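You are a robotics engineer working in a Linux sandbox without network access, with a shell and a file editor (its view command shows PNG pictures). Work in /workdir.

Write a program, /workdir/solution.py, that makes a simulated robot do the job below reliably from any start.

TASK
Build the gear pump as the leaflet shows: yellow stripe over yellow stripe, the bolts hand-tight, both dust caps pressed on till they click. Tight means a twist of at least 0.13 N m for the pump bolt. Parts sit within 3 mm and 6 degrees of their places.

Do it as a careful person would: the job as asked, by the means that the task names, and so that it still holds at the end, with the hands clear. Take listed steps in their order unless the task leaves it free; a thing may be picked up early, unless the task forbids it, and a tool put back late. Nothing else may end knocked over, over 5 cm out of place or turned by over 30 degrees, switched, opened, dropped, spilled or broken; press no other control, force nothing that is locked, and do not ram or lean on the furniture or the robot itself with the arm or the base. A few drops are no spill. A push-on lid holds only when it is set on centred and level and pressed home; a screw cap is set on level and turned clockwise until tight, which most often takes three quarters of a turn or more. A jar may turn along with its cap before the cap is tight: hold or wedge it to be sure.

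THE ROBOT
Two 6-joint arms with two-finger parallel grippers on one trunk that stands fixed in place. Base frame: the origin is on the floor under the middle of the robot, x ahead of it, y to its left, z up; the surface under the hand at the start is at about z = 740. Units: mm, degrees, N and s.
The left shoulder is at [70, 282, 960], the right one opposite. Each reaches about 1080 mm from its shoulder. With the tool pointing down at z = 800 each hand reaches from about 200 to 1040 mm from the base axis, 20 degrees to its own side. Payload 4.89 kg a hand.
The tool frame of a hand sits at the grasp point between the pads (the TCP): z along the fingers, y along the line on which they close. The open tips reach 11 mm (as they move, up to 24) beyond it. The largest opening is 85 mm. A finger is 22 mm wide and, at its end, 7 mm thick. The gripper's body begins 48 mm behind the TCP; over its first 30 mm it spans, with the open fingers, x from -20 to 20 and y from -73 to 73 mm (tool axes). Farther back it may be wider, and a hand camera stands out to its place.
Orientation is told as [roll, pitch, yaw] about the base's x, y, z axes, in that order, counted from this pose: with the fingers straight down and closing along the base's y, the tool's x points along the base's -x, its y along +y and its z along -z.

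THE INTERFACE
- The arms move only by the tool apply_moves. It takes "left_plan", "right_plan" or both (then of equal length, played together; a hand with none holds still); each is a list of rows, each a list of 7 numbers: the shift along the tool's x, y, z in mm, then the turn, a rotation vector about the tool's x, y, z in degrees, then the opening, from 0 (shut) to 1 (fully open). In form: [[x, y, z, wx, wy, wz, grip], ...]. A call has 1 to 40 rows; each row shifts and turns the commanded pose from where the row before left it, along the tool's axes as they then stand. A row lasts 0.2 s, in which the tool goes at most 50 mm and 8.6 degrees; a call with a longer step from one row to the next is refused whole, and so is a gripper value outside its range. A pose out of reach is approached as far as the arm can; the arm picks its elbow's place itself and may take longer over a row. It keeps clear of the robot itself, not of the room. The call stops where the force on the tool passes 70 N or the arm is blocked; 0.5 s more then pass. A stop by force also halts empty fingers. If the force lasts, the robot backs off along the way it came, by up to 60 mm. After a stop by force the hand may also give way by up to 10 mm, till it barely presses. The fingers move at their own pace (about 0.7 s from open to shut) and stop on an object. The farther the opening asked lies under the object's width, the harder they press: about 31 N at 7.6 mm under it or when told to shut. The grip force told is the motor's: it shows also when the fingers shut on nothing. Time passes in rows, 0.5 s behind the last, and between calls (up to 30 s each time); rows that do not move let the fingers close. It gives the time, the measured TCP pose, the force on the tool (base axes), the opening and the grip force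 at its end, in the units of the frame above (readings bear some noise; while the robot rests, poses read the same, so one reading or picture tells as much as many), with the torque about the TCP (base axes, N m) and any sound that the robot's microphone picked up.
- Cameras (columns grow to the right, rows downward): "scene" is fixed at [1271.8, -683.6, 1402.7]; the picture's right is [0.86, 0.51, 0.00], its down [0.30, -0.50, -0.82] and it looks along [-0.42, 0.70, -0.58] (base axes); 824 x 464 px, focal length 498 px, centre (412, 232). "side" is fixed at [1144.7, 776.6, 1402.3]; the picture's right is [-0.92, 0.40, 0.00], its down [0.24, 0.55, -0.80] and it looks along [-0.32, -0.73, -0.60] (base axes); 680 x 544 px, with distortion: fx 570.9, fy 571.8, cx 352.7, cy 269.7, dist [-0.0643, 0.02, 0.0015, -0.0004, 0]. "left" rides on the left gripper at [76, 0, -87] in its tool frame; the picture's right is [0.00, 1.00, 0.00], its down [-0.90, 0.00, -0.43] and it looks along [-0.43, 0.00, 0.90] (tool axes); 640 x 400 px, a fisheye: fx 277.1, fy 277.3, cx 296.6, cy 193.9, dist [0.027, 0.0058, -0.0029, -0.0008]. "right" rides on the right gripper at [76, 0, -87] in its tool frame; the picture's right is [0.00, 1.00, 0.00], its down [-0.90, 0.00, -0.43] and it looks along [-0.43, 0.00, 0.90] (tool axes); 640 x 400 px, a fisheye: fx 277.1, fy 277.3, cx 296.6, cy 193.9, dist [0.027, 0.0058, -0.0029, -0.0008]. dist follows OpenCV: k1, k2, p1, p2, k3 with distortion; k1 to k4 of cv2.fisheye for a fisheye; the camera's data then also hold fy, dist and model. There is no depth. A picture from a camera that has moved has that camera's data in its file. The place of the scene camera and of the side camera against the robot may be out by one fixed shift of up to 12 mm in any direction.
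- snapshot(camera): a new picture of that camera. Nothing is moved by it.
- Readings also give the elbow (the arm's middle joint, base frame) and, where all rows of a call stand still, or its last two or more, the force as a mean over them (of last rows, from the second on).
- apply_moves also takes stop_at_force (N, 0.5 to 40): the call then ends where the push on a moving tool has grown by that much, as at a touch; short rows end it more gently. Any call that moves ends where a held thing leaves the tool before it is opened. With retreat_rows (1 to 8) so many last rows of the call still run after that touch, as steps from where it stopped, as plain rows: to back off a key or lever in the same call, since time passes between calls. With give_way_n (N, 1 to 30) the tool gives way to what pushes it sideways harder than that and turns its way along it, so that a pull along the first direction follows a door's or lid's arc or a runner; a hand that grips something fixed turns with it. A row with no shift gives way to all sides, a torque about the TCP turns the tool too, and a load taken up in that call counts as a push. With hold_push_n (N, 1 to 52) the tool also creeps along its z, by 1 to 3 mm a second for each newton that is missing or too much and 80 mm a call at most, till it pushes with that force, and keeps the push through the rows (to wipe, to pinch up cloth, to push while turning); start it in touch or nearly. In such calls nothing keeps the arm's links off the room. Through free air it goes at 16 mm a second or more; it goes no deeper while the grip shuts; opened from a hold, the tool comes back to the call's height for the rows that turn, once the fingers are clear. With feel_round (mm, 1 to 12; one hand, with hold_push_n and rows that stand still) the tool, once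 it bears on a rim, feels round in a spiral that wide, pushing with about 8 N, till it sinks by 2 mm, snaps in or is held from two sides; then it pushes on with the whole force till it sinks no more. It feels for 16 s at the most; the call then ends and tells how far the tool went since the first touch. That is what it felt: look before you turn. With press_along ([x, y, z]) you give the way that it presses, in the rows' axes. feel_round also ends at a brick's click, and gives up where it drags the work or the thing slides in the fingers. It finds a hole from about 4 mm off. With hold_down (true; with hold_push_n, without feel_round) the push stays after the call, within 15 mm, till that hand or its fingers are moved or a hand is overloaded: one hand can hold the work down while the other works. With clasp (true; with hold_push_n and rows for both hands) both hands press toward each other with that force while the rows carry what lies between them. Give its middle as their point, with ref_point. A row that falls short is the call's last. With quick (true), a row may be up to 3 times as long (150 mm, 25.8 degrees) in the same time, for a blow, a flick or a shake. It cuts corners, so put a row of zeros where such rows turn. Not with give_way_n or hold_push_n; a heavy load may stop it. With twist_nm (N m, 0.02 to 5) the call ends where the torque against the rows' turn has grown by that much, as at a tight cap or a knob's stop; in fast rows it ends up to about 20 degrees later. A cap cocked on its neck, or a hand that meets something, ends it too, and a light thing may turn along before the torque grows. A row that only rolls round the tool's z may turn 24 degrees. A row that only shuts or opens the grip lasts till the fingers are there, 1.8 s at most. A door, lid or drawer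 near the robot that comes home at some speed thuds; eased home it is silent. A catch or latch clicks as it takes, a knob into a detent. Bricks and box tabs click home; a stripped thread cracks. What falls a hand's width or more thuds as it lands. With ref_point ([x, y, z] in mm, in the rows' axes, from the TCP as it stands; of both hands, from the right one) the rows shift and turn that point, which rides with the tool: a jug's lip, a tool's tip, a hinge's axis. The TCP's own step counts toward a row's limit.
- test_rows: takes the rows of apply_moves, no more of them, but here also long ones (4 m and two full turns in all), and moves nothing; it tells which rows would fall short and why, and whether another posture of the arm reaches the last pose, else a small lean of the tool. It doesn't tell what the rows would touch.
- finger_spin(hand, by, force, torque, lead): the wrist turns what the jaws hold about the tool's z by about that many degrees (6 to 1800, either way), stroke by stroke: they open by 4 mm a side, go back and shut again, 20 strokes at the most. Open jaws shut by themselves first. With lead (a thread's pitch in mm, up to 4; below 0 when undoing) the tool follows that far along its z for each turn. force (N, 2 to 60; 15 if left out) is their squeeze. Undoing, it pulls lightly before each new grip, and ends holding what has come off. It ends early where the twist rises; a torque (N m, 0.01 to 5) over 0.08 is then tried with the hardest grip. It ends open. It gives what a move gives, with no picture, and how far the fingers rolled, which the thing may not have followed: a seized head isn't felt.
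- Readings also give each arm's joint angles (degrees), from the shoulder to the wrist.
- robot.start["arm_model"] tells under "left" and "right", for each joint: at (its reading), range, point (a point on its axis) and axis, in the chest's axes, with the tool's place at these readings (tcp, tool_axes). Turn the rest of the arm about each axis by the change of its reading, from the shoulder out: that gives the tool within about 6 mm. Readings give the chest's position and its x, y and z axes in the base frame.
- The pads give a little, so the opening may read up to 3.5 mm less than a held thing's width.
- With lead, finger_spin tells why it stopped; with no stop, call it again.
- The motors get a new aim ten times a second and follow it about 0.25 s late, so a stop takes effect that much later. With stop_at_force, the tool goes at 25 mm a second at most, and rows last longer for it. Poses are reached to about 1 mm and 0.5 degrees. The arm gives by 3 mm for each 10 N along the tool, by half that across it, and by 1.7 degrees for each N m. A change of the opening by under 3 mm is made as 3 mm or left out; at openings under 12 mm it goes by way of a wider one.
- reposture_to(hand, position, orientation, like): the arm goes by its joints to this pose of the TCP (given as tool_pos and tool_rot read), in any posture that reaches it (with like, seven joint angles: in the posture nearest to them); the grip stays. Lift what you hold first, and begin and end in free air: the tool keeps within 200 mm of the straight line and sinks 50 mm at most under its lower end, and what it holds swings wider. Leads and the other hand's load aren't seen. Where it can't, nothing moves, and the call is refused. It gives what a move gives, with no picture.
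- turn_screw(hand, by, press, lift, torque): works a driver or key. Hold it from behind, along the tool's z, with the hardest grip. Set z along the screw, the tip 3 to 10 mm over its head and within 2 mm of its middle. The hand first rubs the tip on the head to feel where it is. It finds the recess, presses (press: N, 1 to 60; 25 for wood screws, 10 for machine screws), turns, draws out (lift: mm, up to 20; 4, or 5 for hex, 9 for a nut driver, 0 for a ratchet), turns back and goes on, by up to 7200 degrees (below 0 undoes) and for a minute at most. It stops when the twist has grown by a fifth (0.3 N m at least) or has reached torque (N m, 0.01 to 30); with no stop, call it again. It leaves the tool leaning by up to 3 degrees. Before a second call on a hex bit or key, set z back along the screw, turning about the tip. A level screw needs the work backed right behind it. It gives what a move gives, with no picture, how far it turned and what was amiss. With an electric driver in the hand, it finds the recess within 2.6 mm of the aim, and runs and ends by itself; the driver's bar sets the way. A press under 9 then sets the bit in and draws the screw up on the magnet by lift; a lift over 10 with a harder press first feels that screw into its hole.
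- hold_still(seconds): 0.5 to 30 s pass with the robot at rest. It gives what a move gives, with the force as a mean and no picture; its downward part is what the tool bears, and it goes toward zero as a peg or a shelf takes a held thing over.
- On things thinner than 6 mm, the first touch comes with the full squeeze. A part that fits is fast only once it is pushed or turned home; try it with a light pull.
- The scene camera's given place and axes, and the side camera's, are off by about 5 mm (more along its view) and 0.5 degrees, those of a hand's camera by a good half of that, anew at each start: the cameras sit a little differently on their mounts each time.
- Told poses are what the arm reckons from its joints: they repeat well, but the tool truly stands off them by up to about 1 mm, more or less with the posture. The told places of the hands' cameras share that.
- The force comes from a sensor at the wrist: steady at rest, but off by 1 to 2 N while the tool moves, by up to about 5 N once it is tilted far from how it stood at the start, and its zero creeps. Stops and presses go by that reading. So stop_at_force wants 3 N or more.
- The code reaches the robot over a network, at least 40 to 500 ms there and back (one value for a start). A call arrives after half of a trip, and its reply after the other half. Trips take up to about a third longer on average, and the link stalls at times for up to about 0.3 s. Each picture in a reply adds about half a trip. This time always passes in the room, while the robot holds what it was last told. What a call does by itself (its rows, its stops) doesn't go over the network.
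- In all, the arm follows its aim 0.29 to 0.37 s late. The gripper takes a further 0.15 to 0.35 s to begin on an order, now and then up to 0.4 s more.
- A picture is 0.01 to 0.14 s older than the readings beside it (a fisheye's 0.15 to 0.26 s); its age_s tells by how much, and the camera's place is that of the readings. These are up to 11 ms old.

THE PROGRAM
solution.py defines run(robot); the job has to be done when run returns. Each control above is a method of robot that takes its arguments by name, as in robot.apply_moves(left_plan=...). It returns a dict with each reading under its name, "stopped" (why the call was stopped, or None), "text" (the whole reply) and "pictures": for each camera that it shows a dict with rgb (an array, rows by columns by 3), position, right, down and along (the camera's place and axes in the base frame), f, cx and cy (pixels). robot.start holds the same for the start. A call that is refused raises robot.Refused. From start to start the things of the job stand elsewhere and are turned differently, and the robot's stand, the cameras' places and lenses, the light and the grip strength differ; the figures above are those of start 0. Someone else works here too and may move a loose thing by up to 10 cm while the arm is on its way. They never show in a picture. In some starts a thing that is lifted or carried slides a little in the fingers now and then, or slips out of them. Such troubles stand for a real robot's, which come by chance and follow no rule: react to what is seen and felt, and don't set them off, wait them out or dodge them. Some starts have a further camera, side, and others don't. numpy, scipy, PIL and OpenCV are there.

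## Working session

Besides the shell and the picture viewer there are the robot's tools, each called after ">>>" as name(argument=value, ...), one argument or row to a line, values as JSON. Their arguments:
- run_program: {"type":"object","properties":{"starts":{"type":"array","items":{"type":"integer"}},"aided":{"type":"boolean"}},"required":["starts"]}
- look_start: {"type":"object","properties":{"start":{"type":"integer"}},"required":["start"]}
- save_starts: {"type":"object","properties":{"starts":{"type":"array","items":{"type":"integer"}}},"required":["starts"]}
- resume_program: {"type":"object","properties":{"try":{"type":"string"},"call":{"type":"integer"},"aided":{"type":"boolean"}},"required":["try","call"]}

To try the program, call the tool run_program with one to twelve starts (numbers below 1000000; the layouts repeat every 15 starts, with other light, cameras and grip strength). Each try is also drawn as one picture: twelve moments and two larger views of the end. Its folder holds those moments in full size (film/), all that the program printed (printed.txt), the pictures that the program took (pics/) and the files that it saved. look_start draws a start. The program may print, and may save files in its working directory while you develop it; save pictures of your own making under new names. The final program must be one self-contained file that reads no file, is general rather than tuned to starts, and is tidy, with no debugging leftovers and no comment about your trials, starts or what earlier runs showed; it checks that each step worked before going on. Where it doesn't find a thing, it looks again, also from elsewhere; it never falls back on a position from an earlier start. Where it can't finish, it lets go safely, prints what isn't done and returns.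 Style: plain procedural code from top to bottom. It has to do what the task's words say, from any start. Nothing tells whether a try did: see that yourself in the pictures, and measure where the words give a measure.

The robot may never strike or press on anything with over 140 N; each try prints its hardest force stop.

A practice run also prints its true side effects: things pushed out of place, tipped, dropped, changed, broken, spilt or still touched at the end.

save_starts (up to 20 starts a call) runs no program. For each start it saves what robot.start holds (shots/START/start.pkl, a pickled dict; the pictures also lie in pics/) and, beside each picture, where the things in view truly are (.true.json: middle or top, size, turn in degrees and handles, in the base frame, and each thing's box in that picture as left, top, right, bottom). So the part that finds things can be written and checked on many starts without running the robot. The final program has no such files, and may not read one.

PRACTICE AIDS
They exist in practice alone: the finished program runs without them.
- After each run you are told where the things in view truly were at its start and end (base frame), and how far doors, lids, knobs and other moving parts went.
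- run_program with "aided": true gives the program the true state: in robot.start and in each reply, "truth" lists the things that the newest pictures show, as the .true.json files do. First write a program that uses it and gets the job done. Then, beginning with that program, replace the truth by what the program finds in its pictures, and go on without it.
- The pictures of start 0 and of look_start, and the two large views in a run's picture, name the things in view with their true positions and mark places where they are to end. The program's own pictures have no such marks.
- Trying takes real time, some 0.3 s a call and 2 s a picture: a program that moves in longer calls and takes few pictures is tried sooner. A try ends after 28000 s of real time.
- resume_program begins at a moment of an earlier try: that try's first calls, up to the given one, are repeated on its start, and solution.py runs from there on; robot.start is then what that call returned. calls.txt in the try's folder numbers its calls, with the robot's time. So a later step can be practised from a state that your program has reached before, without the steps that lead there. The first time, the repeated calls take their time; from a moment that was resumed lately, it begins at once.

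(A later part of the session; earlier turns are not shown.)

```bash
cd /workdir; cat src/40_survey.py
```

```text
# ---------------------------------------------------------------- mapping the bench

def named(*kinds):
    return [thing for thing in world["things"] if thing["kind"] in kinds]


def survey():
    """Views of the whole bench from high above it."""
    tour = [(640, 430, 1060, 0, 0), (660, 140, 1060, 0, 0), (800, 140, 1040, 0, 0), (830, 420, 1040, 0, 0),
            (850, 400, 1030, 12, 90), (900, 380, 1000, 25, 160), (870, 150, 1000, 25, 170)]
    views = []
    for (hand, side), (x, y, z, lean, yaw) in itertools.product(SIDE.items(), tour):
        travel(hand, frame((x, side * y, z), (0, -lean, 0)) @ pointing(-side * yaw, 0))
        views.append(look(hand))
    return views


def stands_over(thing, point, piece=0, margin=0.0):
    """Whether a point lies over one of a level thing's pieces."""
    local, piece = carry(inverse(thing["pose"]), point), thing["pieces"][piece]
    return (abs(local - piece["middle"])[:2] < piece["half"][:2] + margin).all()


def candidate(kind, way, floor, pose):
    """A thing as it was matched; what lies on the bench may rest on the base's foot plate."""
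    if floor == BENCH and kind in COUNTS:
        ends = carry(pose, [(0, 0, 3), (0, 0, 0.85 * height_of(kind))])
        low, high = (6.0 * any(stands_over(base, end, 1) for base in named("base")) for end in ends)
        pose = raised(turned(pose, np.degrees((high - low) / length(ends[1] - ends[0])) * np.cross(pose[:3, 2], UP), ends[0]), low)
    return dict(make_thing(kind, pose), way=way, floor=floor)


def can_be(thing, neighbours):
    """Whether a thing could rest so: well on the bench or in its holder, not inside another, and not where a grip found nothing."""
    axis = carry(thing["pose"], thing["middle"] + np.linspace(0.1, 0.45, 5)[:, None] * height_of(thing["kind"]) * UP)
    low, high = world["bench"]
    return (((axis[:, :2] > low + 30) & (axis[:, :2] < high - 30)).all() and distance_to(neighbours, axis).min() > 0
            and (thing["floor"] < BENCH + 20 or any(stands_over(rack, axis[0], 0, -16) for rack in named("tall rack")))
            and not any(stands_over(other, axis[0], 0, 25) for other in named("clutter"))
            and not any(stands_over(other, axis[0]) for other in named("leaflet foot"))
            and not any((other["kind"], other["way"]) == (thing["kind"], thing["way"])
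                        and length(middle_of(other) - middle_of(thing)) < 6 for other in world["ruled out"]))


def add_found(chart, kind, way="upright", floor=BENCH):
    """Adds the best matches to the map, till the kit's count is reached, and takes them out of the chart."""
    found = []
    for score, pose in matches(chart, kind, way, floor):
        thing = candidate(kind, way, floor, pose)
        if len(named(kind)) < COUNTS.get(kind, 1) and can_be(thing, world["things"]):
            thing["score"] = score  # DEV
            world["things"].append(thing)
            found.append(thing)
    blank_out(chart, found)
    return found


def add_clutter(chart):
    """Whatever else covers a good patch of the mat is taken as a tall obstacle."""
    seen = sum(weight for _, weight in laid_views(chart, BENCH + 2)) > 0.05
    places = np.dstack([chart["places"], np.full(seen.shape, BENCH + 2)])
    low, high = world["bench"]
    unknown = seen & (layer(chart, "mat", BENCH + 2) < 0.35) & (distance_to(world["things"], places) > 20)
    unknown &= ((chart["places"] > low + 10) & (chart["places"] < high - 10)).all(-1)
    patches, count = ndimage.label(ndimage.binary_opening(unknown, np.ones((7, 7))))
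    for index in range(1, count + 1):
        middle, size, yaw = cv2.minAreaRect(chart["places"][patches == index])
        world["things"].append(make_thing("clutter", flat(*middle, BENCH, yaw), [slab(None, *np.add(size, 25), 0, 250)]))


def map_large_things(views):
    """Begins the map anew with the bench, the leaflet, the base, the racks, the plates and the clutter."""
    coarse = make_chart(views, (380, -820), (1320, 820), 6)
    patches = ndimage.label(ndimage.binary_opening(layer(coarse, "mat", BENCH + 2) > 0.4, iterations=2))[0]
    mat = coarse["places"][patches == 1 + np.argmax(np.bincount(patches.ravel(), minlength=2)[1:])]
    if len(mat) < 1000:
        raise Trouble("the bench is not to be seen")
    world.update(things=[], bench=np.percentile(mat, (0.5, 99.5), axis=0))
    for foot in add_found(coarse, "leaflet foot"):
        if (world["bench"].mean(0) - foot["pose"][:2, 3]) @ foot["pose"][:2, 1] > 0:
            foot["pose"] = foot["pose"] @ flat(0, 0, 0, 180)
        leaflet = make_thing("leaflet", foot["pose"] @ frame(*LEAFLET_ON_FOOT))
        world["things"].append(dict(leaflet, pose=fit_resting(leaflet, views, [], 4, spans=(6, 4, 3, 2))[0]))
    chart = make_chart(views, *world["bench"], 2.5)
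    blank_out(chart, world["things"])
    for kind in ("base", "low rack", "tall rack", *PLATES):
        for thing in add_found(chart, kind, floor=BENCH + SHELVES.get(kind, 0)):
            thing["pose"] = fit_resting(thing, views, others(thing), 5)[0]
    for plate in named("wear plate"):
        world["things"].append(make_thing("plate stand", raised(plate["pose"], -SHELVES["wear plate"])))
    if not named("base"):
        raise Trouble("the pump's base is not to be seen")
    blank_out(coarse, world["things"])
    add_clutter(coarse)


def map_small_things(views):
    """Adds the small parts, as they stand in the rack or on the bench."""
    for rack in named("tall rack"):
        chart = make_chart(views, middle_of(rack)[:2] - 115, middle_of(rack)[:2] + 115, 1.5)
        for kind in ("idler gear", "dowel"):
            add_found(chart, kind, floor=BENCH + SHELVES[kind])
    chart = make_chart(views, *world["bench"], 2.5)
    blank_out(chart, world["things"])
    for kind in ("red cap", "blue cap", "bushing", "bolt", "drive gear"):
        for thing in add_found(chart, kind, "lying" if kind == "bolt" else "upright"):
            thing["pose"] = fit_resting(thing, views, others(thing), 2, spans=(3, 2, 1.5))[0]


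# ---------------------------------------------------------------- calibration

def varied_poses(hand, point, count):
    """Tool poses that show a point from sides, heights and parts of the picture as unlike as can be."""
    settings = np.array(list(itertools.product(range(0, 360, 30), (-30, -12, 0, 25), (-45, 0, 45), (62, 90, 135))), float)
    poses = np.array([shifted(pointing(yaw, tilt), point) @ frame((-10, aside, -far)) for yaw, tilt, aside, far in settings])
    able = strain(hand, poses, 85, obstacles(hand)) < 1.5
    if able.sum() < count:
        raise Trouble("the pump's base is out of reach")
    settings, poses = settings[able], poses[able]
    traits = np.c_[poses[:, :3, 0], 2 * poses[:, :2, 2], settings[:, 2] / 90, settings[:, 3] / 70]
    chosen = [0]
    while len(chosen) < count:
        chosen.append(np.argmax(length(traits[:, None] - traits[chosen]).min(1)))
    return sorted(poses[chosen], key=lambda pose: joints_for(hand, pose)[5])


def fit_mount(base, views):
    """Fits the camera's seat on the hand and the base's pose together. Gives how well they suit, and both."""
    mount, pose = np.eye(4), base["pose"]

    def scene(numbers):
        seat = mount @ frame(numbers[:3], numbers[3:6])
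        return [(dict(view, mount=seat), pose @ flat(*numbers[6:])) for view in views]

    for spread, spans in ((6, (14, 10, 7, 5)), (4, (5, 4, 3, 2, 1.5, 1.5))):
        numbers, share = fit_edges(base, scene, [spread] * 3 + [0.4] * 3 + [spread, spread, 1, 2], spans)
        view, pose = scene(numbers)[0]
        mount = view["mount"]
    return share, mount, pose


def stripe_evidence(pose, views):
    """Above 0 where the views show the yellow stripe on the front of a base with this pose."""
    points = carry(pose, [(STRIPE_X + x, -29, z) for x in (-2, 0, 2) for z in (48, 52, 56)])
    total = 0.0
    for view in views:
        pixels, facing = project(view, points), unit(eye_of(view) - points[4]) @ -pose[:3, 1]
        total += max(facing - 0.12, 0) * (sample(view["free"], pixels) * (likeness(sample(view["rgb"], pixels), "yellow") - 0.1)).mean()
    return total


def calibrate():
    """Each hand looks at the base from many sides, to learn where its camera sits and where the pump stands."""
    base, views = named("base")[0], []
    for hand in ("right", "left"):
        own = []
        for pose in varied_poses(hand, carry(base["pose"], (0, 0, 62)), 8):
            travel(hand, pose)
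            own.append(look(hand))
        fits = [fit_mount(dict(base, pose=shifted(base["pose"], shift)), own) for shift in [0 * UP, *ring(8, 5)]]
        share, world["mount"][hand], world["pump"][hand] = max(fits, key=lambda fit: fit[0])
        log("calibrated", hand, world["mount"][hand][:3, 3], turn_of(world["mount"][hand]), world["pump"][hand][:3, 3], yaw_of(world["pump"][hand]), share)  # DEV
        if share < 0.7:
            raise Trouble("the cameras could not be calibrated")
        base["pose"], views = world["pump"][hand], views + own
    half_turn = flat(0, 0, 0, 180)
    log("stripe", stripe_evidence(base["pose"], views), stripe_evidence(base["pose"] @ half_turn, views))  # DEV
    if stripe_evidence(base["pose"] @ half_turn, views) > stripe_evidence(base["pose"], views):
        world["pump"] = {hand: pose @ half_turn for hand, pose in world["pump"].items()}


def learn_the_bench():
    world["things"] = [make_thing("unknown", flat(850, 0, BENCH), [slab(None, 800, 1600, 0, 215)])]
    views = survey()
    map_large_things(views)
    world["things"].append(make_thing("unknown", flat(850, 0, BENCH), [slab(None, 800, 1600, 0, 100)]))
    calibrate()
    for rack in named("tall rack"):
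        views += [view for x in (-45, 45) for view in looks_at(carry(rack["pose"], (x, 0, 70)), 110, 1)]
    map_large_things(views)
    named("base")[0]["pose"] = world["pump"]["left"]
    map_small_things(views)


# ---------------------------------------------------------------- looking closely

def rests_of(kind):
    """The ways in which a loose part may rest, each with the height of what it rests on."""
    ways = ["upright"] if kind in PLATES else ["lying"] if kind in ("bolt", "dowel") else ["upright", "lying"]
    ways += ["upside down"] if kind in CAPS else []
    return [(way, BENCH) for way in ways] + ([("upright", BENCH + SHELVES[kind])] if kind in SHELVES else [])


def judge(guess, views, neighbours):
    """Fits a resting part to the views, and notes how well its colours and its outline then suit them."""
    guess["pose"], share = fit_resting(guess, views, neighbours)
    colours = evidence(guess, views, neighbours)
    guess["merit"] = share * (max(colours, 0.25) if guess["floor"] > BENCH + 20 else colours)
    if guess["merit"] > 0.1: log("      guess", guess["kind"], guess["way"], guess["floor"], np.round(middle_of(guess), 1), "%.0f" % yaw_of(guess["pose"] @ inverse(resting(guess["kind"], guess["way"]))), "ev %.2f share %.2f" % (colours, share))  # DEV
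    return guess


def guesses_for(kind, rests, views, middle, reach, neighbours):
    """Where within reach of a place the views may show a part of this kind, the likeliest first."""
    chart, guesses = make_chart(views, middle[:2] - reach, middle[:2] + reach, 1.5 if np.max(reach) < 150 else 2.5), []
    for way, floor in sorted(rests, key=lambda rest: -rest[1]):
        blank_out(chart, [other for other in neighbours if floor == BENCH or other["kind"] not in ("tall rack", "plate stand")])
        found = [candidate(kind, way, floor, pose) for _, pose in matches(chart, kind, way, floor)]
        found = [guess for guess in found if can_be(guess, neighbours)][:5]
        if way == "lying" or kind == "cover":
            found += [candidate(kind, way, floor, turned(guess["pose"], 180 * UP, middle_of(guess))) for guess in found]
        guesses += [judge(guess, views, neighbours) for guess in found]
    return sorted(guesses, key=lambda guess: -guess["merit"])


def spot(thing, view):
    """Follows a part in a close view, also where it has been pushed aside. Gives whether it shows."""
    neighbours, rests = others(thing), [(thing["way"], thing["floor"])]
    best = judge(dict(thing), [view], neighbours)
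    if thing["kind"] in CAPS and thing["way"] != "lying":
        rests = [("upright", BENCH), ("upside down", BENCH)]
    if thing["floor"] < BENCH + 20:
        for guess in guesses_for(thing["kind"], rests, [view], middle_of(thing), 130, neighbours)[:1]:
            best = guess if guess["merit"] > max(1.2 * best["merit"], 0.17) else best
    keep_view(view, best, best["pose"], "spot" if best["merit"] > 0.12 else "lost")  # DEV
    if best["merit"] > 0.12:
        thing.update(pose=best["pose"], way=best["way"])
    return best["merit"] > 0.12


def confirm(kind, guesses):
    """Looks at the likeliest places from three sides each, and adds the first part that is there to the map."""
    places = []
    for guess in guesses:
        place = middle_of(guess)
        if len(places) < 3 and guess["merit"] > 0.04 and all(length(place - other) > 30 for other in places):
            places.append(place)
            views = looks_at(place, 90, 3)
            for best in guesses_for(kind, rests_of(kind), views, place, 70, world["things"])[:1]:
                for i, view in enumerate(views): keep_view(view, best, best["pose"], "found%d" % i)  # DEV
                if best["merit"] > 0.16:
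                    world["things"].append(dict(best, confirmed=True))
                    return True
    return False


def search_near(thing):
    """Takes a part off the map, and looks for it round its last place."""
    kind, middle = thing["kind"], middle_of(thing)
    world["things"] = others(thing)
    confirm(kind, guesses_for(kind, rests_of(kind), looks_at(middle, 200, 3), middle, 260, world["things"]))


def search_everywhere(kind):
    world["ruled out"] = []
    views = survey() + [view for y in (-300, 0, 300) for x in (720, 1000) for view in looks_at((x, y, BENCH), 200, 1)]
    middle = world["bench"].mean(0)
    confirm(kind, guesses_for(kind, rests_of(kind), views, middle, world["bench"][1] - middle, world["things"]))
```

```bash
cd /workdir; cat src/50_grips.py
```

```text
# ---------------------------------------------------------------- grips

STAND_OFF = 55.0


def tips_at(place, tilt, low, width, lead=None):
    """The tool pose whose tilted fingertips reach down to low over a place, their middle lead ahead of it."""
    lead = np.clip(tilt / 5, -11, 11) if lead is None else lead
    middle = (lead * np.cos(np.radians(tilt)), 0, low + 11 * abs(np.sin(np.radians(tilt))))
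    return place @ shifted(pointing(0, tilt), middle) @ frame((0, 0, -tip_reach(width)))


def make_grip(place, tilt, low, width, spare, cost=0.0, final=True):
    """A grip in the part's frame; final says that it is fit for putting the part into the pump."""
    return {"tool": tips_at(place, tilt, low, width), "width": width, "open": width + spare, "release": width + spare,
            "final": final, "cost": cost + 0.5 * (tilt / 45) ** 2 + 1.5 * (spare < 8)}


def both_ways(*tilts):
    return sorted({sign * tilt for tilt in tilts for sign in (1, -1)})


def plate_grips(kind):
    """Across the plate; and, only to fetch it from afar, by the housing's end wall or by a port of the cover."""
    width, low = HOLDS[kind]
    grips = [make_grip(flat(x, 0, 0, yaw), tilt, low, width, spare, (x / 20) ** 2, abs(x) < 20) for spare in (9, 5)
             for yaw in (0, 180) for x in (0, -13, 13, -30, 30) for tilt in both_ways(0, 10, 20, 28, 36, 45, 55)]
    if kind == "housing":
        grips += [make_grip(flat(x, 0, 0, yaw), tilt, 13, 22.3, 9, 3.0, False)
                  for x in (-42.8, 42.8) for yaw in (90, 270) for tilt in both_ways(30, 36, 42, 47, 52)]
    for port in PIECES[kind][2:]:
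        for yaw, tilt in itertools.product(range(0, 360, 15), both_ways(20, 33, 44, 54)):
            grip = make_grip(flat(*port["middle"][:2], 0, yaw), tilt, 29.5, 2 * port["corner"], 9, 2.0, False)
            if distance_to([make_thing(kind, np.eye(4))], carry(grip["tool"], hand_balls(grip["open"])[:, :3])).min() > 1.2:
                grips.append(grip)
    return grips


def lying_grips(kind):
    """Leaning along a lying part. To fetch a bolt, also lower on its shank, rolled round it, or by its two ends."""
    bench, height, grips = inverse(resting(kind, "lying")), height_of(kind), []
    radius = max(piece["half"][0] for piece in PIECES[kind])
    for lean, (yaw, sign) in itertools.product((-55, -45, -30, -15, 0, 15, 30, 38, 45, 52, 60), ((0, -1), (180, 1))):
        cost = ((lean - 50) / 40) ** 2 if lean > 0 else 1.0
        if kind != "bolt":
            station = height / 2 - {"dowel": 13, "idler gear": 7, "drive gear": 7}.get(kind, 4)
            grips.append(make_grip(bench @ flat(station, 0, 0, yaw), sign * lean, max(radius - 7, 1.5), HOLDS[kind][0], 14, cost, kind not in CAPS))
            continue
        station = np.interp(lean, (30, 45, 60), (10, 5.5, -5.5))
        for back, roll, spare in itertools.product((0, 10, 22), (0, -13, 13), (12, 7)):
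            low = 1.5 + (12 + spare / 2) * abs(np.sin(np.radians(roll)))
            if back < 15 or not roll:
                place = frame(turn=(0, 0, roll)) @ bench @ flat(station - back, 0, 0, yaw)
                grip = make_grip(place, sign * lean, low, 10, spare, cost + back / 10 + abs(roll) / 10, lean >= 0 and not roll and back < 15)
                grips.append(dict(grip, release=28))
    if kind == "bolt":
        grips += [make_grip(bench @ flat(0, 0, 0, yaw), tilt, 1.5, 76, 9, 3.0, False)
                  for yaw in (90, 270) for tilt in both_ways(0, 12, 22, 30, 38, 46, 55)]
    return grips


def grips_for(kind, way):
    if kind in PLATES or way == "lying":
        return plate_grips(kind) if kind in PLATES else lying_grips(kind)
    width, low = HOLDS[kind]
    return [make_grip(inverse(resting(kind, way)), tilt, low, width, spare, 0.0, way == "upright")
            for spare in (12, 7) for tilt in both_ways(0, 10, 20, 28, 36, 44, 52, 60)]


def same_poses(kind, way, pose):
    """All poses that put the part in the same place."""
    if way != "lying" and kind not in PLATES:
        return np.array([pose @ flat(0, 0, 0, yaw) for yaw in np.arange(0, 360, 7.5)])
    if kind in ("wear plate", "housing", "bushing", "dowel"):
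        return np.array([pose, turned(pose, 180 * UP, carry(pose, height_of(kind) / 2 * UP))])
    return pose[None]


def tool_costs(hand, tools, widths, things, clearings):
    """The strain of an array of tool poses, with one width for each column, and of the poses by which they are left."""
    costs = np.full(tools.shape[:2], np.inf)
    for width in set(widths):
        which = np.equal(widths, width)
        poses = tools[:, which].reshape(-1, 4, 4)
        cost = strain(hand, poses, width, things)
        for clearing in clearings:
            able = np.isfinite(cost)
            cost[able] += 0.3 * strain(hand, clearing(poses[able]), width, things)
        costs[:, which] = cost.reshape(len(tools), -1)
    return costs


def bench_costs(hand, poses, grips, things):
    """For each pose of a loose part and each grip, the cost of picking it up or setting it down so."""
    tools = poses[:, None] @ np.array([grip["tool"] for grip in grips])
    clearings = [lambda tool: tool @ frame((0, 0, -STAND_OFF)), lambda tool: tool @ frame((0, 0, -20)), lambda tool: raised(tool, 8)]
    return (tool_costs(hand, tools, [grip["open"] for grip in grips], things, clearings)
            + np.minimum(0.2 * slant_of(tools, (0, 0, 20)) ** 2, 2) + [grip["cost"] for grip in grips])


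def release_lift(step, grip):
    """How far over its seat a part is let go, so that the fingertips stay clear of what is built."""
    deck = max((thing["pose"] @ frame(thing["pieces"][0]["middle"]))[2, 3] + thing["pieces"][0]["half"][2]
               for thing in named("base", *PLATES) if thing["fitted"] or thing["kind"] == "base")
    lift = deck + 2 - carry(grip["tool"], finger_balls(grip["width"])[0][:, :3])[:, 2].min() - BENCH - step[1][2]
    return lift if lift > 3 else 0.0


def seat_pose(hand, step):
    """Where a part belongs, as this hand reckons. What goes on the cover follows the cover's play."""
    return world["pump"][hand] @ (world["cover shift"] if step[2] > 120 else np.eye(4)) @ frame(step[1])


def pump_costs(hand, step, grips, things):
    """For each grip the best pose of the part in the pump, and the cost of putting it there."""
    seats, rise = same_poses(step[0], "upright", seat_pose(hand, step)), step[2] - step[1][2]
    lifts = np.array([release_lift(step, grip) for grip in grips])
    fit = (lifts < rise - 5) & [grip["final"] for grip in grips]
    costs = np.full((len(seats), len(grips)), np.inf)
    if fit.any():
        tools = seats[:, None] @ np.array([grip["tool"] for grip in grips])[fit]
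        widths = np.array([grip["release"] for grip in grips])[fit]
        costs[:, fit] = tool_costs(hand, shifted(tools, lifts[fit, None] * UP), widths, things, [lambda tool: raised(tool, 15)])
        costs[:, fit] += 0.3 * tool_costs(hand, raised(tools, rise + 12), widths, things, [])
    return seats[costs.argmin(0)], costs.min(0)


# ---------------------------------------------------------------- planning a move

def pick_options(thing, spared=(), added=()):
    """The ways to pick a part up, the best first. Those like one that failed count for less."""
    grips, poses, options = grips_for(thing["kind"], thing["way"]), same_poses(thing["kind"], thing["way"], thing["pose"]), []
    tools = poses[:, None] @ np.array([grip["tool"] for grip in grips])
    for hand in SIDE:
        costs = bench_costs(hand, poses, grips, obstacles(hand, thing, *spared) + list(added))
        for tool in world["failed"]:
            costs += 1.5 * (sum(gap(tools.reshape(-1, 4, 4), tool)) < 25).reshape(costs.shape)
        options += [{"hand": hand, "grip": grip, "from": poses[column.argmin()], "cost": column.min() + 0.2 * (hand != world["busy"])}
                    for grip, column in zip(grips, costs.T) if np.isfinite(column.min())]
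    return sorted(options, key=lambda option: option["cost"])


def least_cost(options):
    return min([np.inf] + [option["cost"] for option in options])


def finished_pump():
    return make_thing("pump", world["pump"]["left"], [slab(None, 108, 58, 42, 139)])


def free_spots(thing, count):
    """Places on the mat with room for this part, spread over the reach of both hands."""
    places = np.array([(x, y, BENCH + 8) for x in range(620, 921, 25) for y in range(-450, 451, 25)], float)
    room = distance_to(others(thing), places, 150.0) - length(thing["corners"] - thing["middle"]).max()
    places, room = places[room > min(40, room.max() - 10)], room[room > min(40, room.max() - 10)]
    chosen = [np.argmax(room)]
    while len(chosen) < min(count, len(places)):
        chosen.append(np.argmax(length(places[:, None] - places[chosen]).min(1) + 0.5 * room))
    return places[chosen, :2]


def direct_plans(thing, step, options):
    """The options that lead straight into the pump."""
    plans = []
    for hand in SIDE:
        own = [option for option in options if option["hand"] == hand]
        if own:
            seats, costs = pump_costs(hand, step, [option["grip"] for option in own], obstacles(hand, thing))
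            plans += [dict(option, to=seat, way=None, cost=option["cost"] + cost) for option, seat, cost in zip(own, seats, costs)]
    return [plan for plan in plans if np.isfinite(plan["cost"])]


def bench_plans(thing, options):
    """The options that lead to a place on the bench from which a good grip leads on into the pump."""
    kind, step = thing["kind"], next(step for step in world["steps"] if step[0] == thing["kind"])
    way = "lying" if kind in ("bolt", "dowel") or thing["way"] == "upside down" else thing["way"] if "gear" in kind else "upright"
    yaws = range(0, 360, 30) if kind in PLATES or way == "lying" else [0]
    rests = [flat(x, y, BENCH, yaw) @ resting(kind, way) for x, y in free_spots(thing, 10) for yaw in yaws]
    poses = np.concatenate([same_poses(kind, way, rest)[::2 if len(yaws) == 1 else 1] for rest in rests])
    if way == "lying" != thing["way"]:
        poses = np.array([pose @ flat(0, 0, 0, roll) for pose in poses for roll in (0, 180)])
    grips, onward, plans = grips_for(kind, way), np.full(len(rests), 30.0), []
    for hand in SIDE:
        lasts = pump_costs(hand, step, grips, obstacles(hand, thing))[1]
        best = np.argsort(lasts + [grip["cost"] for grip in grips])[:8]
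        costs = bench_costs(hand, poses, [grips[index] for index in best], obstacles(hand, thing) + [finished_pump()])
        onward = np.minimum(onward, (costs + lasts[best]).reshape(len(rests), -1).min(1))
    for hand in SIDE:
        own = [option for option in options if option["hand"] == hand][:8]
        if own:
            costs = bench_costs(hand, poses, [dict(option["grip"], cost=0) for option in own], obstacles(hand, thing))
            costs += np.repeat(onward, len(poses) // len(rests))[:, None]
            plans += [dict(option, to=poses[best], rest=rests[best * len(rests) // len(poses)], way=way, cost=option["cost"] + cost + 1.5)
                      for option, best, cost in zip(own, costs.argmin(0), costs.min(0))]
    return [plan for plan in plans if np.isfinite(plan["cost"])]


def loose(*kinds):
    return [thing for thing in named(*kinds) if not thing["fitted"]]


def plan_move(thing, step):
    """The part to move next and how, so that this one gets into the pump or, with no step, to a handier place."""
    options = pick_options(thing)
    if least_cost(options) > 9:
        for other in sorted(loose(*COUNTS), key=lambda other: length(middle_of(other) - middle_of(thing)))[1:5]:
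            if least_cost(pick_options(thing, [other])) < min(least_cost(options) - 3, 20):
                plans = bench_plans(other, pick_options(other))
                if plans:
                    return other, min(plans, key=lambda plan: plan["cost"])
    plans = direct_plans(thing, step, options) if step else []
    if least_cost(plans) > least_cost(options) + 4 and thing["floor"] < BENCH + 45:
        plans += bench_plans(thing, options)
    if not plans:
        raise Trouble("no grip on the " + thing["kind"])
    return thing, min(plans, key=lambda plan: plan["cost"])


def gets_out_of_reach(thing):
    """Whether a part is hard to get at once the pump stands, and easier now."""
    spared = loose(*COUNTS)
    later = least_cost(pick_options(thing, spared, [finished_pump()]))
    return later > 5 and least_cost(pick_options(thing, spared)) < later - 2
```

```bash
cd /workdir; cat src/60_handling.py src/70_run.py
```

```text
# ---------------------------------------------------------------- taking and leaving

def pose_like(thing, wanted):
    """Of the poses that put a part where it is, the one most like the wanted one."""
    if thing["way"] != "lying" and thing["kind"] not in PLATES:
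        return shifted(wanted, (thing["pose"] - wanted)[:3, 3])
    poses = same_poses(thing["kind"], thing["way"], thing["pose"])
    return poses[np.argmin(gap(poses, wanted)[1])]


def draw_back(hand, rise=0.0):
    """Lifts the hand straight by rise, and takes it on to where it has room."""
    start, balls, things = raised(world["aim"][hand], rise), carried_balls(hand), obstacles(hand)
    ways = unit(np.vstack([UP, UP - start[:3, 2], -start[:3, 2], UP + ring(1, 8), 0.12 * UP + ring(1, 12)]))
    reaches = np.arange(0, 61, 4.0)
    poses = np.array([shifted(start, reach * way) for way in ways for reach in reaches])
    joints = joints_for(hand, poses)
    able, joints = within_ranges(joints).reshape(len(ways), -1), np.nan_to_num(joints)
    room = room_at(hand, joints, balls, things).reshape(-1, *able.shape)
    able &= (room >= np.minimum(room[..., :1] - 0.4, 3)).all(0)
    able[:, 0] = True
    shut_room = room_at(hand, joints, balls if world["held"] else hand_balls(0), things).min(0).reshape(able.shape)
    merit = np.minimum(np.minimum(room.min(0), shut_room), 18) - 0.03 * reaches + 2 * ways[:, 2:]
    goal = poses[np.argmax(np.where(np.cumprod(able, 1), merit, -np.inf))]
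    if not play(hand, between(world["aim"][hand], start, 4) + between(start, goal, 5), stop_at_force=16):
        raise Trouble("the hand is caught")
    take_up_drift(hand)


def holds(hand, width):
    return -3.5 < opening(hand) - width < 2.5 and opening(hand) > world["grip"][hand] + 1.5


def close_in(thing, plan):
    """Brings the open fingers round a part, looking twice. Gives False where it has moved too far for the plan."""
    hand, grip = plan["hand"], plan["grip"]
    world["grip"][hand] = grip["open"]
    travel(hand, plan["from"] @ grip["tool"] @ frame((0, 0, -STAND_OFF)))
    for back, nearer in ((STAND_OFF, 22), (22, 0)):
        way = thing["way"]
        if not spot(thing, look(hand)) and back == STAND_OFF and not thing.get("confirmed"):
            log("   not seen", middle_of(thing), true_near(thing))  # DEV
            search_near(thing)
            return False
        pose = pose_like(thing, plan["from"])
        tool, (distance, angle) = pose @ grip["tool"], gap(pose, plan["from"])
        log("   close in", back, thing["way"], middle_of(thing), "moved %.1f %.1f" % (distance, angle), true_near(thing))  # DEV
        blocked = np.isinf(strain(hand, tool[None], grip["open"], obstacles(hand, thing)))
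        if distance > 6 or angle > 12 or blocked or thing["way"] != way:
            if back < STAND_OFF:
                draw_back(hand)
            return False
        lined_up = tool @ frame((0, 0, 4 - back))
        if not play(hand, between(world["aim"][hand], lined_up, 4, 2) + between(lined_up, tool @ frame((0, 0, -nearer)), 4), stop_at_force=6):
            log("   stopped at", (inverse(tool) @ tool_pose(hand))[:3, 3])  # DEV
            if gap(tool_pose(hand), tool)[0] > 3:
                raise Trouble("something is in the fingers' way")
            play(hand, [raised(world["aim"][hand], 1)])
    return True


def pick(thing, plan):
    """Takes a part up and notes how it sits in the fingers. Gives False where the plan has to be made anew."""
    hand, grip = plan["hand"], plan["grip"]
    if not close_in(thing, plan):
        return False
    set_grip(hand, grip["width"] - 4 if thing["kind"] in CAPS else 0)
    log("   gripped", opening(hand), force_on(hand))  # DEV
    if not holds(hand, grip["width"]):
        if thing.get("confirmed") and opening(hand) < world["grip"][hand] + 2:
            world["ruled out"].append(dict(thing))
        set_grip(hand, grip["open"])
        draw_back(hand)
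        search_near(thing)
        raise Trouble("the fingers missed the " + thing["kind"])
    pose, share = fit_resting(thing, [look(hand)], others(thing), 0.7, spans=(3, 2, 1.5))
    log("   fit gripped", (inverse(tool_pose(hand)) @ (pose - thing["pose"]))[:3, 3], "share %.2f" % share)  # DEV
    if share > 0.5:
        thing["pose"] = pose
    place = pose_like(thing, plan["from"])
    slip = inverse(tool_pose(hand)) @ place @ grip["tool"]
    log("   slip", slip[:3, 3], turn_of(slip))  # DEV
    seat = frame(slip[:3, 3] * (1, 0, 1), turn_of(slip) * (0, 1, 0)) @ inverse(grip["tool"])
    rise = 65 + BENCH - thing["floor"] if thing["floor"] > BENCH + 20 else 3
    world["held"] = {"thing": thing, "pose": seat, "grip": grip, "from": place, "mouth": place[2, 3] + rise}
    draw_back(hand, rise)
    return True


def check_hold(hand):
    """Makes sure that the part is still held, and follows it where it has slid in the fingers."""
    held, view = world["held"], look(hand)
    if not holds(hand, held["grip"]["width"]):
        raise Trouble("the " + held["thing"]["kind"] + " has left the fingers")
    tool, pinch = tool_pose(hand), (0, 0, tip_reach(held["grip"]["width"]) - 8)
    down = -tool[2, :3] * (1, 0, 1)

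    def seat_for(numbers):
        return shifted(turned(held["pose"], (0, numbers[3], 0), pinch), numbers[0] * down + (numbers[1], numbers[4], numbers[2]))

    def fit_for(spread, spans):
        return fit_edges(held["thing"], lambda numbers: [(view, tool @ seat_for(numbers))], spread, spans)

    numbers, share = fit_for((0.5, 0.15, 0.15, 0.4, 0.3), (2.5, 2, 1.5))
    wide, wide_share = fit_for((4, 2, 2, 4, 0.3), (10, 7, 5, 3, 2, 1.5))
    log("   in hand", numbers, "%.2f" % share, "wide", wide, "%.2f" % wide_share, "width", opening(hand))  # DEV
    keep_view(view, held["thing"], tool @ seat_for(numbers), "held")  # DEV
    log_true(held["thing"], tool, held["pose"])  # DEV
    if wide_share > max(share + 0.2, 0.55):
        numbers, share = wide, wide_share
    if share > 0.5:
        held["pose"] = seat_for(numbers * (1, 1, 1, 1, 0))


def let_go(hand, pose, width):
    thing, world["held"] = world["held"]["thing"], None
    thing["pose"] = pose
    set_grip(hand, width)
    draw_back(hand)


def set_down(hand, pose, rise=0.0):
    """Sets the held part down in this pose; rise is the depth of the hole that it goes into."""
    held = world["held"]
    travel(hand, raised(pose, rise + 12) @ inverse(held["pose"]))
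    if not work_in(hand, pose, 8 if rise < 10 else 4, 4):
        raise Trouble("the " + held["thing"]["kind"] + " could not be set down")
    let_go(hand, pose, held["grip"]["open"])


# ---------------------------------------------------------------- fitting

def force_on(hand):
    return np.array(world["reply"][hand + "_wrist_force"])


def circle(hand, radius, about):
    """One round under a light push, with a slight twist about a point."""
    centre = raised(world["aim"][hand], -2.2)
    rounds = zip(ring(radius, 10), ring(0.4 * radius, 5).tolist() * 2)
    poses = [shifted(turned(centre, twist[1] * UP, about), shift) for shift, twist in rounds]
    play(hand, [centre, *poses, poses[0], centre, raised(centre, 2.2)])


def work_in(hand, goal, slack, beyond):
    """Lowers the held part to a pose under a light push, and feels for the way wherever it catches."""
    held, tries, level, hanging = world["held"], 0, np.inf, force_on(hand)
    kind, tool = held["thing"]["kind"], raised(goal, -beyond) @ inverse(held["pose"])
    while tries < 5:
        glide(hand, shifted(tool, (world["aim"][hand] - tool)[2, 3] * UP), 1.5)
        left = feel(hand, tool, 5, 1.0 if kind in PLATES else 1.6) - beyond
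        log("   felt left %.1f" % left, "force", force_on(hand) - hanging, "moment", np.array(world["reply"][hand + "_moment"]), "off", (tool_pose(hand) - tool)[:2, 3], world["reply"]["stopped"])  # DEV
        if not holds(hand, held["grip"]["width"]):
            raise Trouble("the " + kind + " has left the fingers")
        if left < slack:
            return True
        tries, level = 0 if left < level - 2 else tries + 1, min(level, left)
        about = carry(tool @ held["pose"], (0, 0, 0))
        if kind == "drive gear" and abs(left - 22) < 5:
            glide(hand, raised(world["aim"][hand], 3))
            tool = turned(tool, (9, -18, 27, -36, 13, 9)[tries] * UP, about)
        elif kind not in PLATES and tries in (0, 2):
            play(hand, [world["aim"][hand]] * 2, hold_push_n=9, feel_round=3 + tries, press_along=(-world["aim"][hand][2, :3]).tolist())
            log("   feel_round", (tool_pose(hand) - tool)[:3, 3], {k: v for k, v in world["reply"].items() if not k.startswith(("left", "right", "chest", "text", "pictures", "truth"))})  # DEV
            if (tool_pose(hand) - tool)[2, 3] - beyond < left - 2:
                tool = shifted(tool, (tool_pose(hand) - tool)[:3, 3] * (1, 1, 0))
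                if (tool_pose(hand) - tool)[2, 3] - beyond < slack:
                    return True
            else:
                glide(hand, raised(world["aim"][hand], 4))
        else:
            circle(hand, 0.8 + 0.45 * tries, about)
            side = (force_on(hand) - hanging) * (1, 1, 0)
            log("   circle", (tool_pose(hand) - tool)[:3, 3], force_on(hand) - hanging)  # DEV
            tool = shifted(tool, np.clip(side / 6, -0.6, 0.6))
    return False


def insert(step, plan):
    """Puts the held part into its place in the pump and lets go."""
    hand, held, rise = plan["hand"], world["held"], step[2] - step[1][2]
    seat, lift = plan["to"], release_lift(step, plan["grip"])
    travel(hand, raised(seat, rise + 13) @ inverse(held["pose"]))
    held["mouth"] = seat[2, 3] + rise + 8
    for _ in range(3):
        check_hold(hand)
        glide(hand, raised(seat, rise + 5) @ inverse(held["pose"]), 4)
        if work_in(hand, raised(seat, lift), 2.5 if lift else 3.5, 0 if lift else 3):
            held["thing"].update(fitted=True, way="upright")
            return let_go(hand, seat, plan["grip"]["release"])
        feel(hand, raised(seat, rise + 13) @ inverse(held["pose"]), 16)
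    raise Trouble("the " + step[0] + " does not go in")


def over_part(step, width, low, tilts, yaws, leads=0.0):
    """Takes the handier hand, with this opening, over a fitted part. Gives it, and its pose with the tips at low."""
    choices = []
    for hand in SIDE:
        places = [(seat_pose(hand, step) @ flat(0, 0, 0, yaw), tilt) for yaw in yaws for tilt in both_ways(*tilts)]
        poses = np.array([tips_at(place, tilt, low + 12, width, leads * np.sign(tilt)) for place, tilt in places])
        extra = np.array([abs(tilt) / 10 for _, tilt in places])
        if step[0] == "bolt":
            extra += np.nan_to_num(joints_for(hand, poses)[:, 5] / 60) ** 2
        pose, cost = easiest(hand, poses, width, extra)
        choices.append((cost + 1.2 * (hand != world["busy"]), hand, pose))
    cost, hand, pose = min(choices)
    if np.isinf(cost):
        raise Trouble("the " + step[0] + " is out of reach")
    world["grip"][hand] = width
    travel(hand, pose)
    return hand, raised(pose, -12)


def touch_top(step):
    """Feels how far over its due height a fitted part's top stands, and rubs it down where it is caught."""
    kind = step[0]
    top = PIECES[kind][0]["half"][2] * 2 if kind in PLATES else height_of(kind)
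    width, yaws = (48, (0, 180)) if kind in PLATES else (15 * (kind == "bushing"), range(0, 360, 15))
    hand, tool = over_part(step, width, top, (0, 3, 6, 9, 14), yaws, 8.0)
    for radius in (1.0, 1.8, 2.5, 0):
        over = feel(hand, raised(tool, -10), 5, 1.6) - 10
        log("   touch", hand, "over %.1f" % over)  # DEV
        if over < 2.2 or not radius:
            return hand, tool, over
        circle(hand, radius, tool[:3, 3])


def follow_cover(thing):
    """Measures how the cover sits within its play. Gives whether its stripe lies over the base's."""
    hand, seat = world["busy"], seat_pose(world["busy"], STEPS[10])
    views = looks_at(carry(seat, (0, 0, 28)), 75, 1, [hand])
    pose, share = fit_resting(dict(thing, pose=seat), views, others(thing), 1.0, 0.3, (4, 3, 2, 1.5))
    keep_view(views[0], thing, pose, "cover")  # DEV
    shift = inverse(seat) @ pose
    log("   cover", shift[:3, 3], turn_of(shift), "share %.2f" % share)  # DEV
    if share > 0.5:
        world["cover shift"] = flat(*shift[:2, 3], 0, yaw_of(shift))


def tighten(step):
    """Turns a bolt that stands in its hole till the twist rises."""
    hand, tool = over_part(step, 28, height_of("bolt") - 6, (0, 2, 4, 6), range(0, 360, 15))
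    if feel(hand, tool, 6, 2) > 2:
        raise Trouble("the fingers do not get round the bolt")
    for _ in range(3):
        reply = note(world["robot"].finger_spin(hand=hand, by=1800, torque=0.3, lead=1.5))
        world["aim"][hand], world["grip"][hand] = tool_pose(hand), opening(hand)
        log("   spin", (tool_pose(hand) - tool)[:3, 3], opening(hand), {k: v for k, v in reply.items() if not k.startswith(("left", "right", "chest", "text", "pictures", "truth"))})  # DEV
        if reply["stopped"]:
            break
    draw_back(hand, 10)
    return "twist" in str(reply["stopped"])


def press_home(hand, tool):
    """Presses on a cap, harder and harder, till it snaps."""
    for push in (25, 38, 52):
        if "snap" not in world["sounds"]:
            if push < 40:
                feel(hand, raised(tool, -25), push, 1.5)
            else:
                play(hand, [world["aim"][hand]] * 10, hold_push_n=push, press_along=(-world["aim"][hand][2, :3]).tolist())
            log("   pressed", push, (tool_pose(hand) - tool)[2, 3], force_on(hand), world["sounds"])  # DEV
    return "snap" in world["sounds"]


# ---------------------------------------------------------------- the job

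def recover():
    """Brings the working hand back to a known state, empty and in free air. A held part is put back."""
    hand, held = world["busy"], world["held"]
    if hand is None:
        return
    world["aim"][hand] = tool_pose(hand)
    if held and holds(hand, held["grip"]["width"]):
        draw_back(hand, max(held["mouth"] - (tool_pose(hand) @ held["pose"])[2, 3], 0))
        return set_down(hand, held["from"], 60 + BENCH - held["from"][2, 3] if held["thing"]["floor"] > BENCH + 20 else 0)
    world["held"] = None
    if held:
        under = (tool_pose(hand) @ held["pose"] - held["from"])[:3, 3] * (1, 1, 0)
        held["thing"]["pose"] = shifted(held["from"], under)
    draw_back(hand)
    if held:
        search_near(held["thing"])


def attempt(action, *arguments):
    """Gives the action's result, or False after a trouble, from which it recovers."""
    try:
        return action(*arguments)
    except (Trouble, world["robot"].Refused) as trouble:
        print("Trying again:", trouble)
        log_trouble()  # DEV
    for _ in range(3):
        try:
            recover()
            return False
        except (Trouble, world["robot"].Refused) as trouble:
            print("Trying again:", trouble)
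            log_trouble()  # DEV
    raise Trouble("the hand could not be freed")


def move_part(thing, step):
    """One move toward getting this part into the pump or, with no step, to a handier place. Gives whether it is there."""
    moved, plan = plan_move(thing, step)
    log("  plan", moved["kind"], middle_of(moved), plan["hand"], "tilt %.0f" % np.degrees(np.arccos(-(plan["from"] @ plan["grip"]["tool"])[2, 2])), "cost %.1f" % plan["cost"], plan["way"], plan["to"][:3, 3])  # DEV
    try:
        if not pick(moved, plan):
            return False
        if plan["way"]:
            set_down(plan["hand"], plan["to"])
            moved.update(pose=plan["rest"], way=plan["way"], floor=BENCH, confirmed=False)
            return moved is thing and not step
        insert(step, plan)
        return True
    except Trouble:
        world["failed"].append(plan["from"] @ plan["grip"]["tool"])
        raise


def place_part(step):
    if not loose(step[0]):
        search_everywhere(step[0])
    if not loose(step[0]):
        raise Trouble("no " + step[0] + " is to be seen")
    thing = min(loose(step[0]), key=lambda thing: least_cost(pick_options(thing)))
    return move_part(thing, step) and thing


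def finish_part(step, thing):
    """Checks a placed part by touch, and tightens or presses it. One that is not there is searched for."""
    kind = step[0]
    hand, tool, over = touch_top(step)
    sunk = BOLT_TRAVEL if kind == "bolt" else 0
    pressed = kind in CAPS and abs(over) < 4 and press_home(hand, tool)
    draw_back(hand, 4)
    if over < -sunk - 3:
        thing.update(fitted=False, floor=BENCH)
        search_near(thing)
        return False
    if kind in CAPS:
        return pressed
    if over > 2.2:
        raise Trouble("the " + kind + " stands too high")
    if kind == "bolt":
        tight = tighten(step)
        hand, tool, over = touch_top(step)
        draw_back(hand, 4)
        thing["pose"] = raised(seat_pose(hand, step), over)
        if not tight or over > 1.5 - sunk:
            return False
    if kind in ("cover", "bolt"):
        follow_cover(named("cover")[0])
    return True


def do_step(step):
    world["sounds"], thing = "", None
    for _ in range(14):
        if not (thing and thing["fitted"]):
            thing = attempt(place_part, step)
        if thing and attempt(finish_part, step, thing):
            return
    raise Trouble("too many attempts")


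def build():
    if not resumed():  # DEV
        learn_the_bench()  # DEV
        log_map()  # DEV
        for thing in loose(*COUNTS):  # DEV
            if thing["floor"] == BENCH and gets_out_of_reach(thing):  # DEV
                any(attempt(move_part, thing, None) for _ in range(4))  # DEV
    while world["steps"]:
        checkpoint()  # DEV
        do_step(world["steps"][0])
        world["steps"].pop(0)


def run(robot):
    robot = watch(robot)  # DEV
    world.update({"robot": robot, "reply": robot.start, "sounds": "", "busy": None, "held": None, "things": [], "pump": {},
                  "ruled out": [], "failed": [], "cover shift": np.eye(4), "steps": list(STEPS), "mount": {hand: np.eye(4) for hand in SIDE}})
    world.update(aim={hand: tool_pose(hand) for hand in SIDE}, grip={hand: 85.0 for hand in SIDE})
    try:
        build()
    except (Trouble, robot.Refused) as trouble:
        print("Stopped:", trouble)
        log_trouble()  # DEV
    if world["busy"]:
        attempt(park, world["busy"])
    print("Not done: " + ", ".join(step[0] for step in world["steps"]) if world["steps"] else "The pump is built.")
    summary()  # DEV
```

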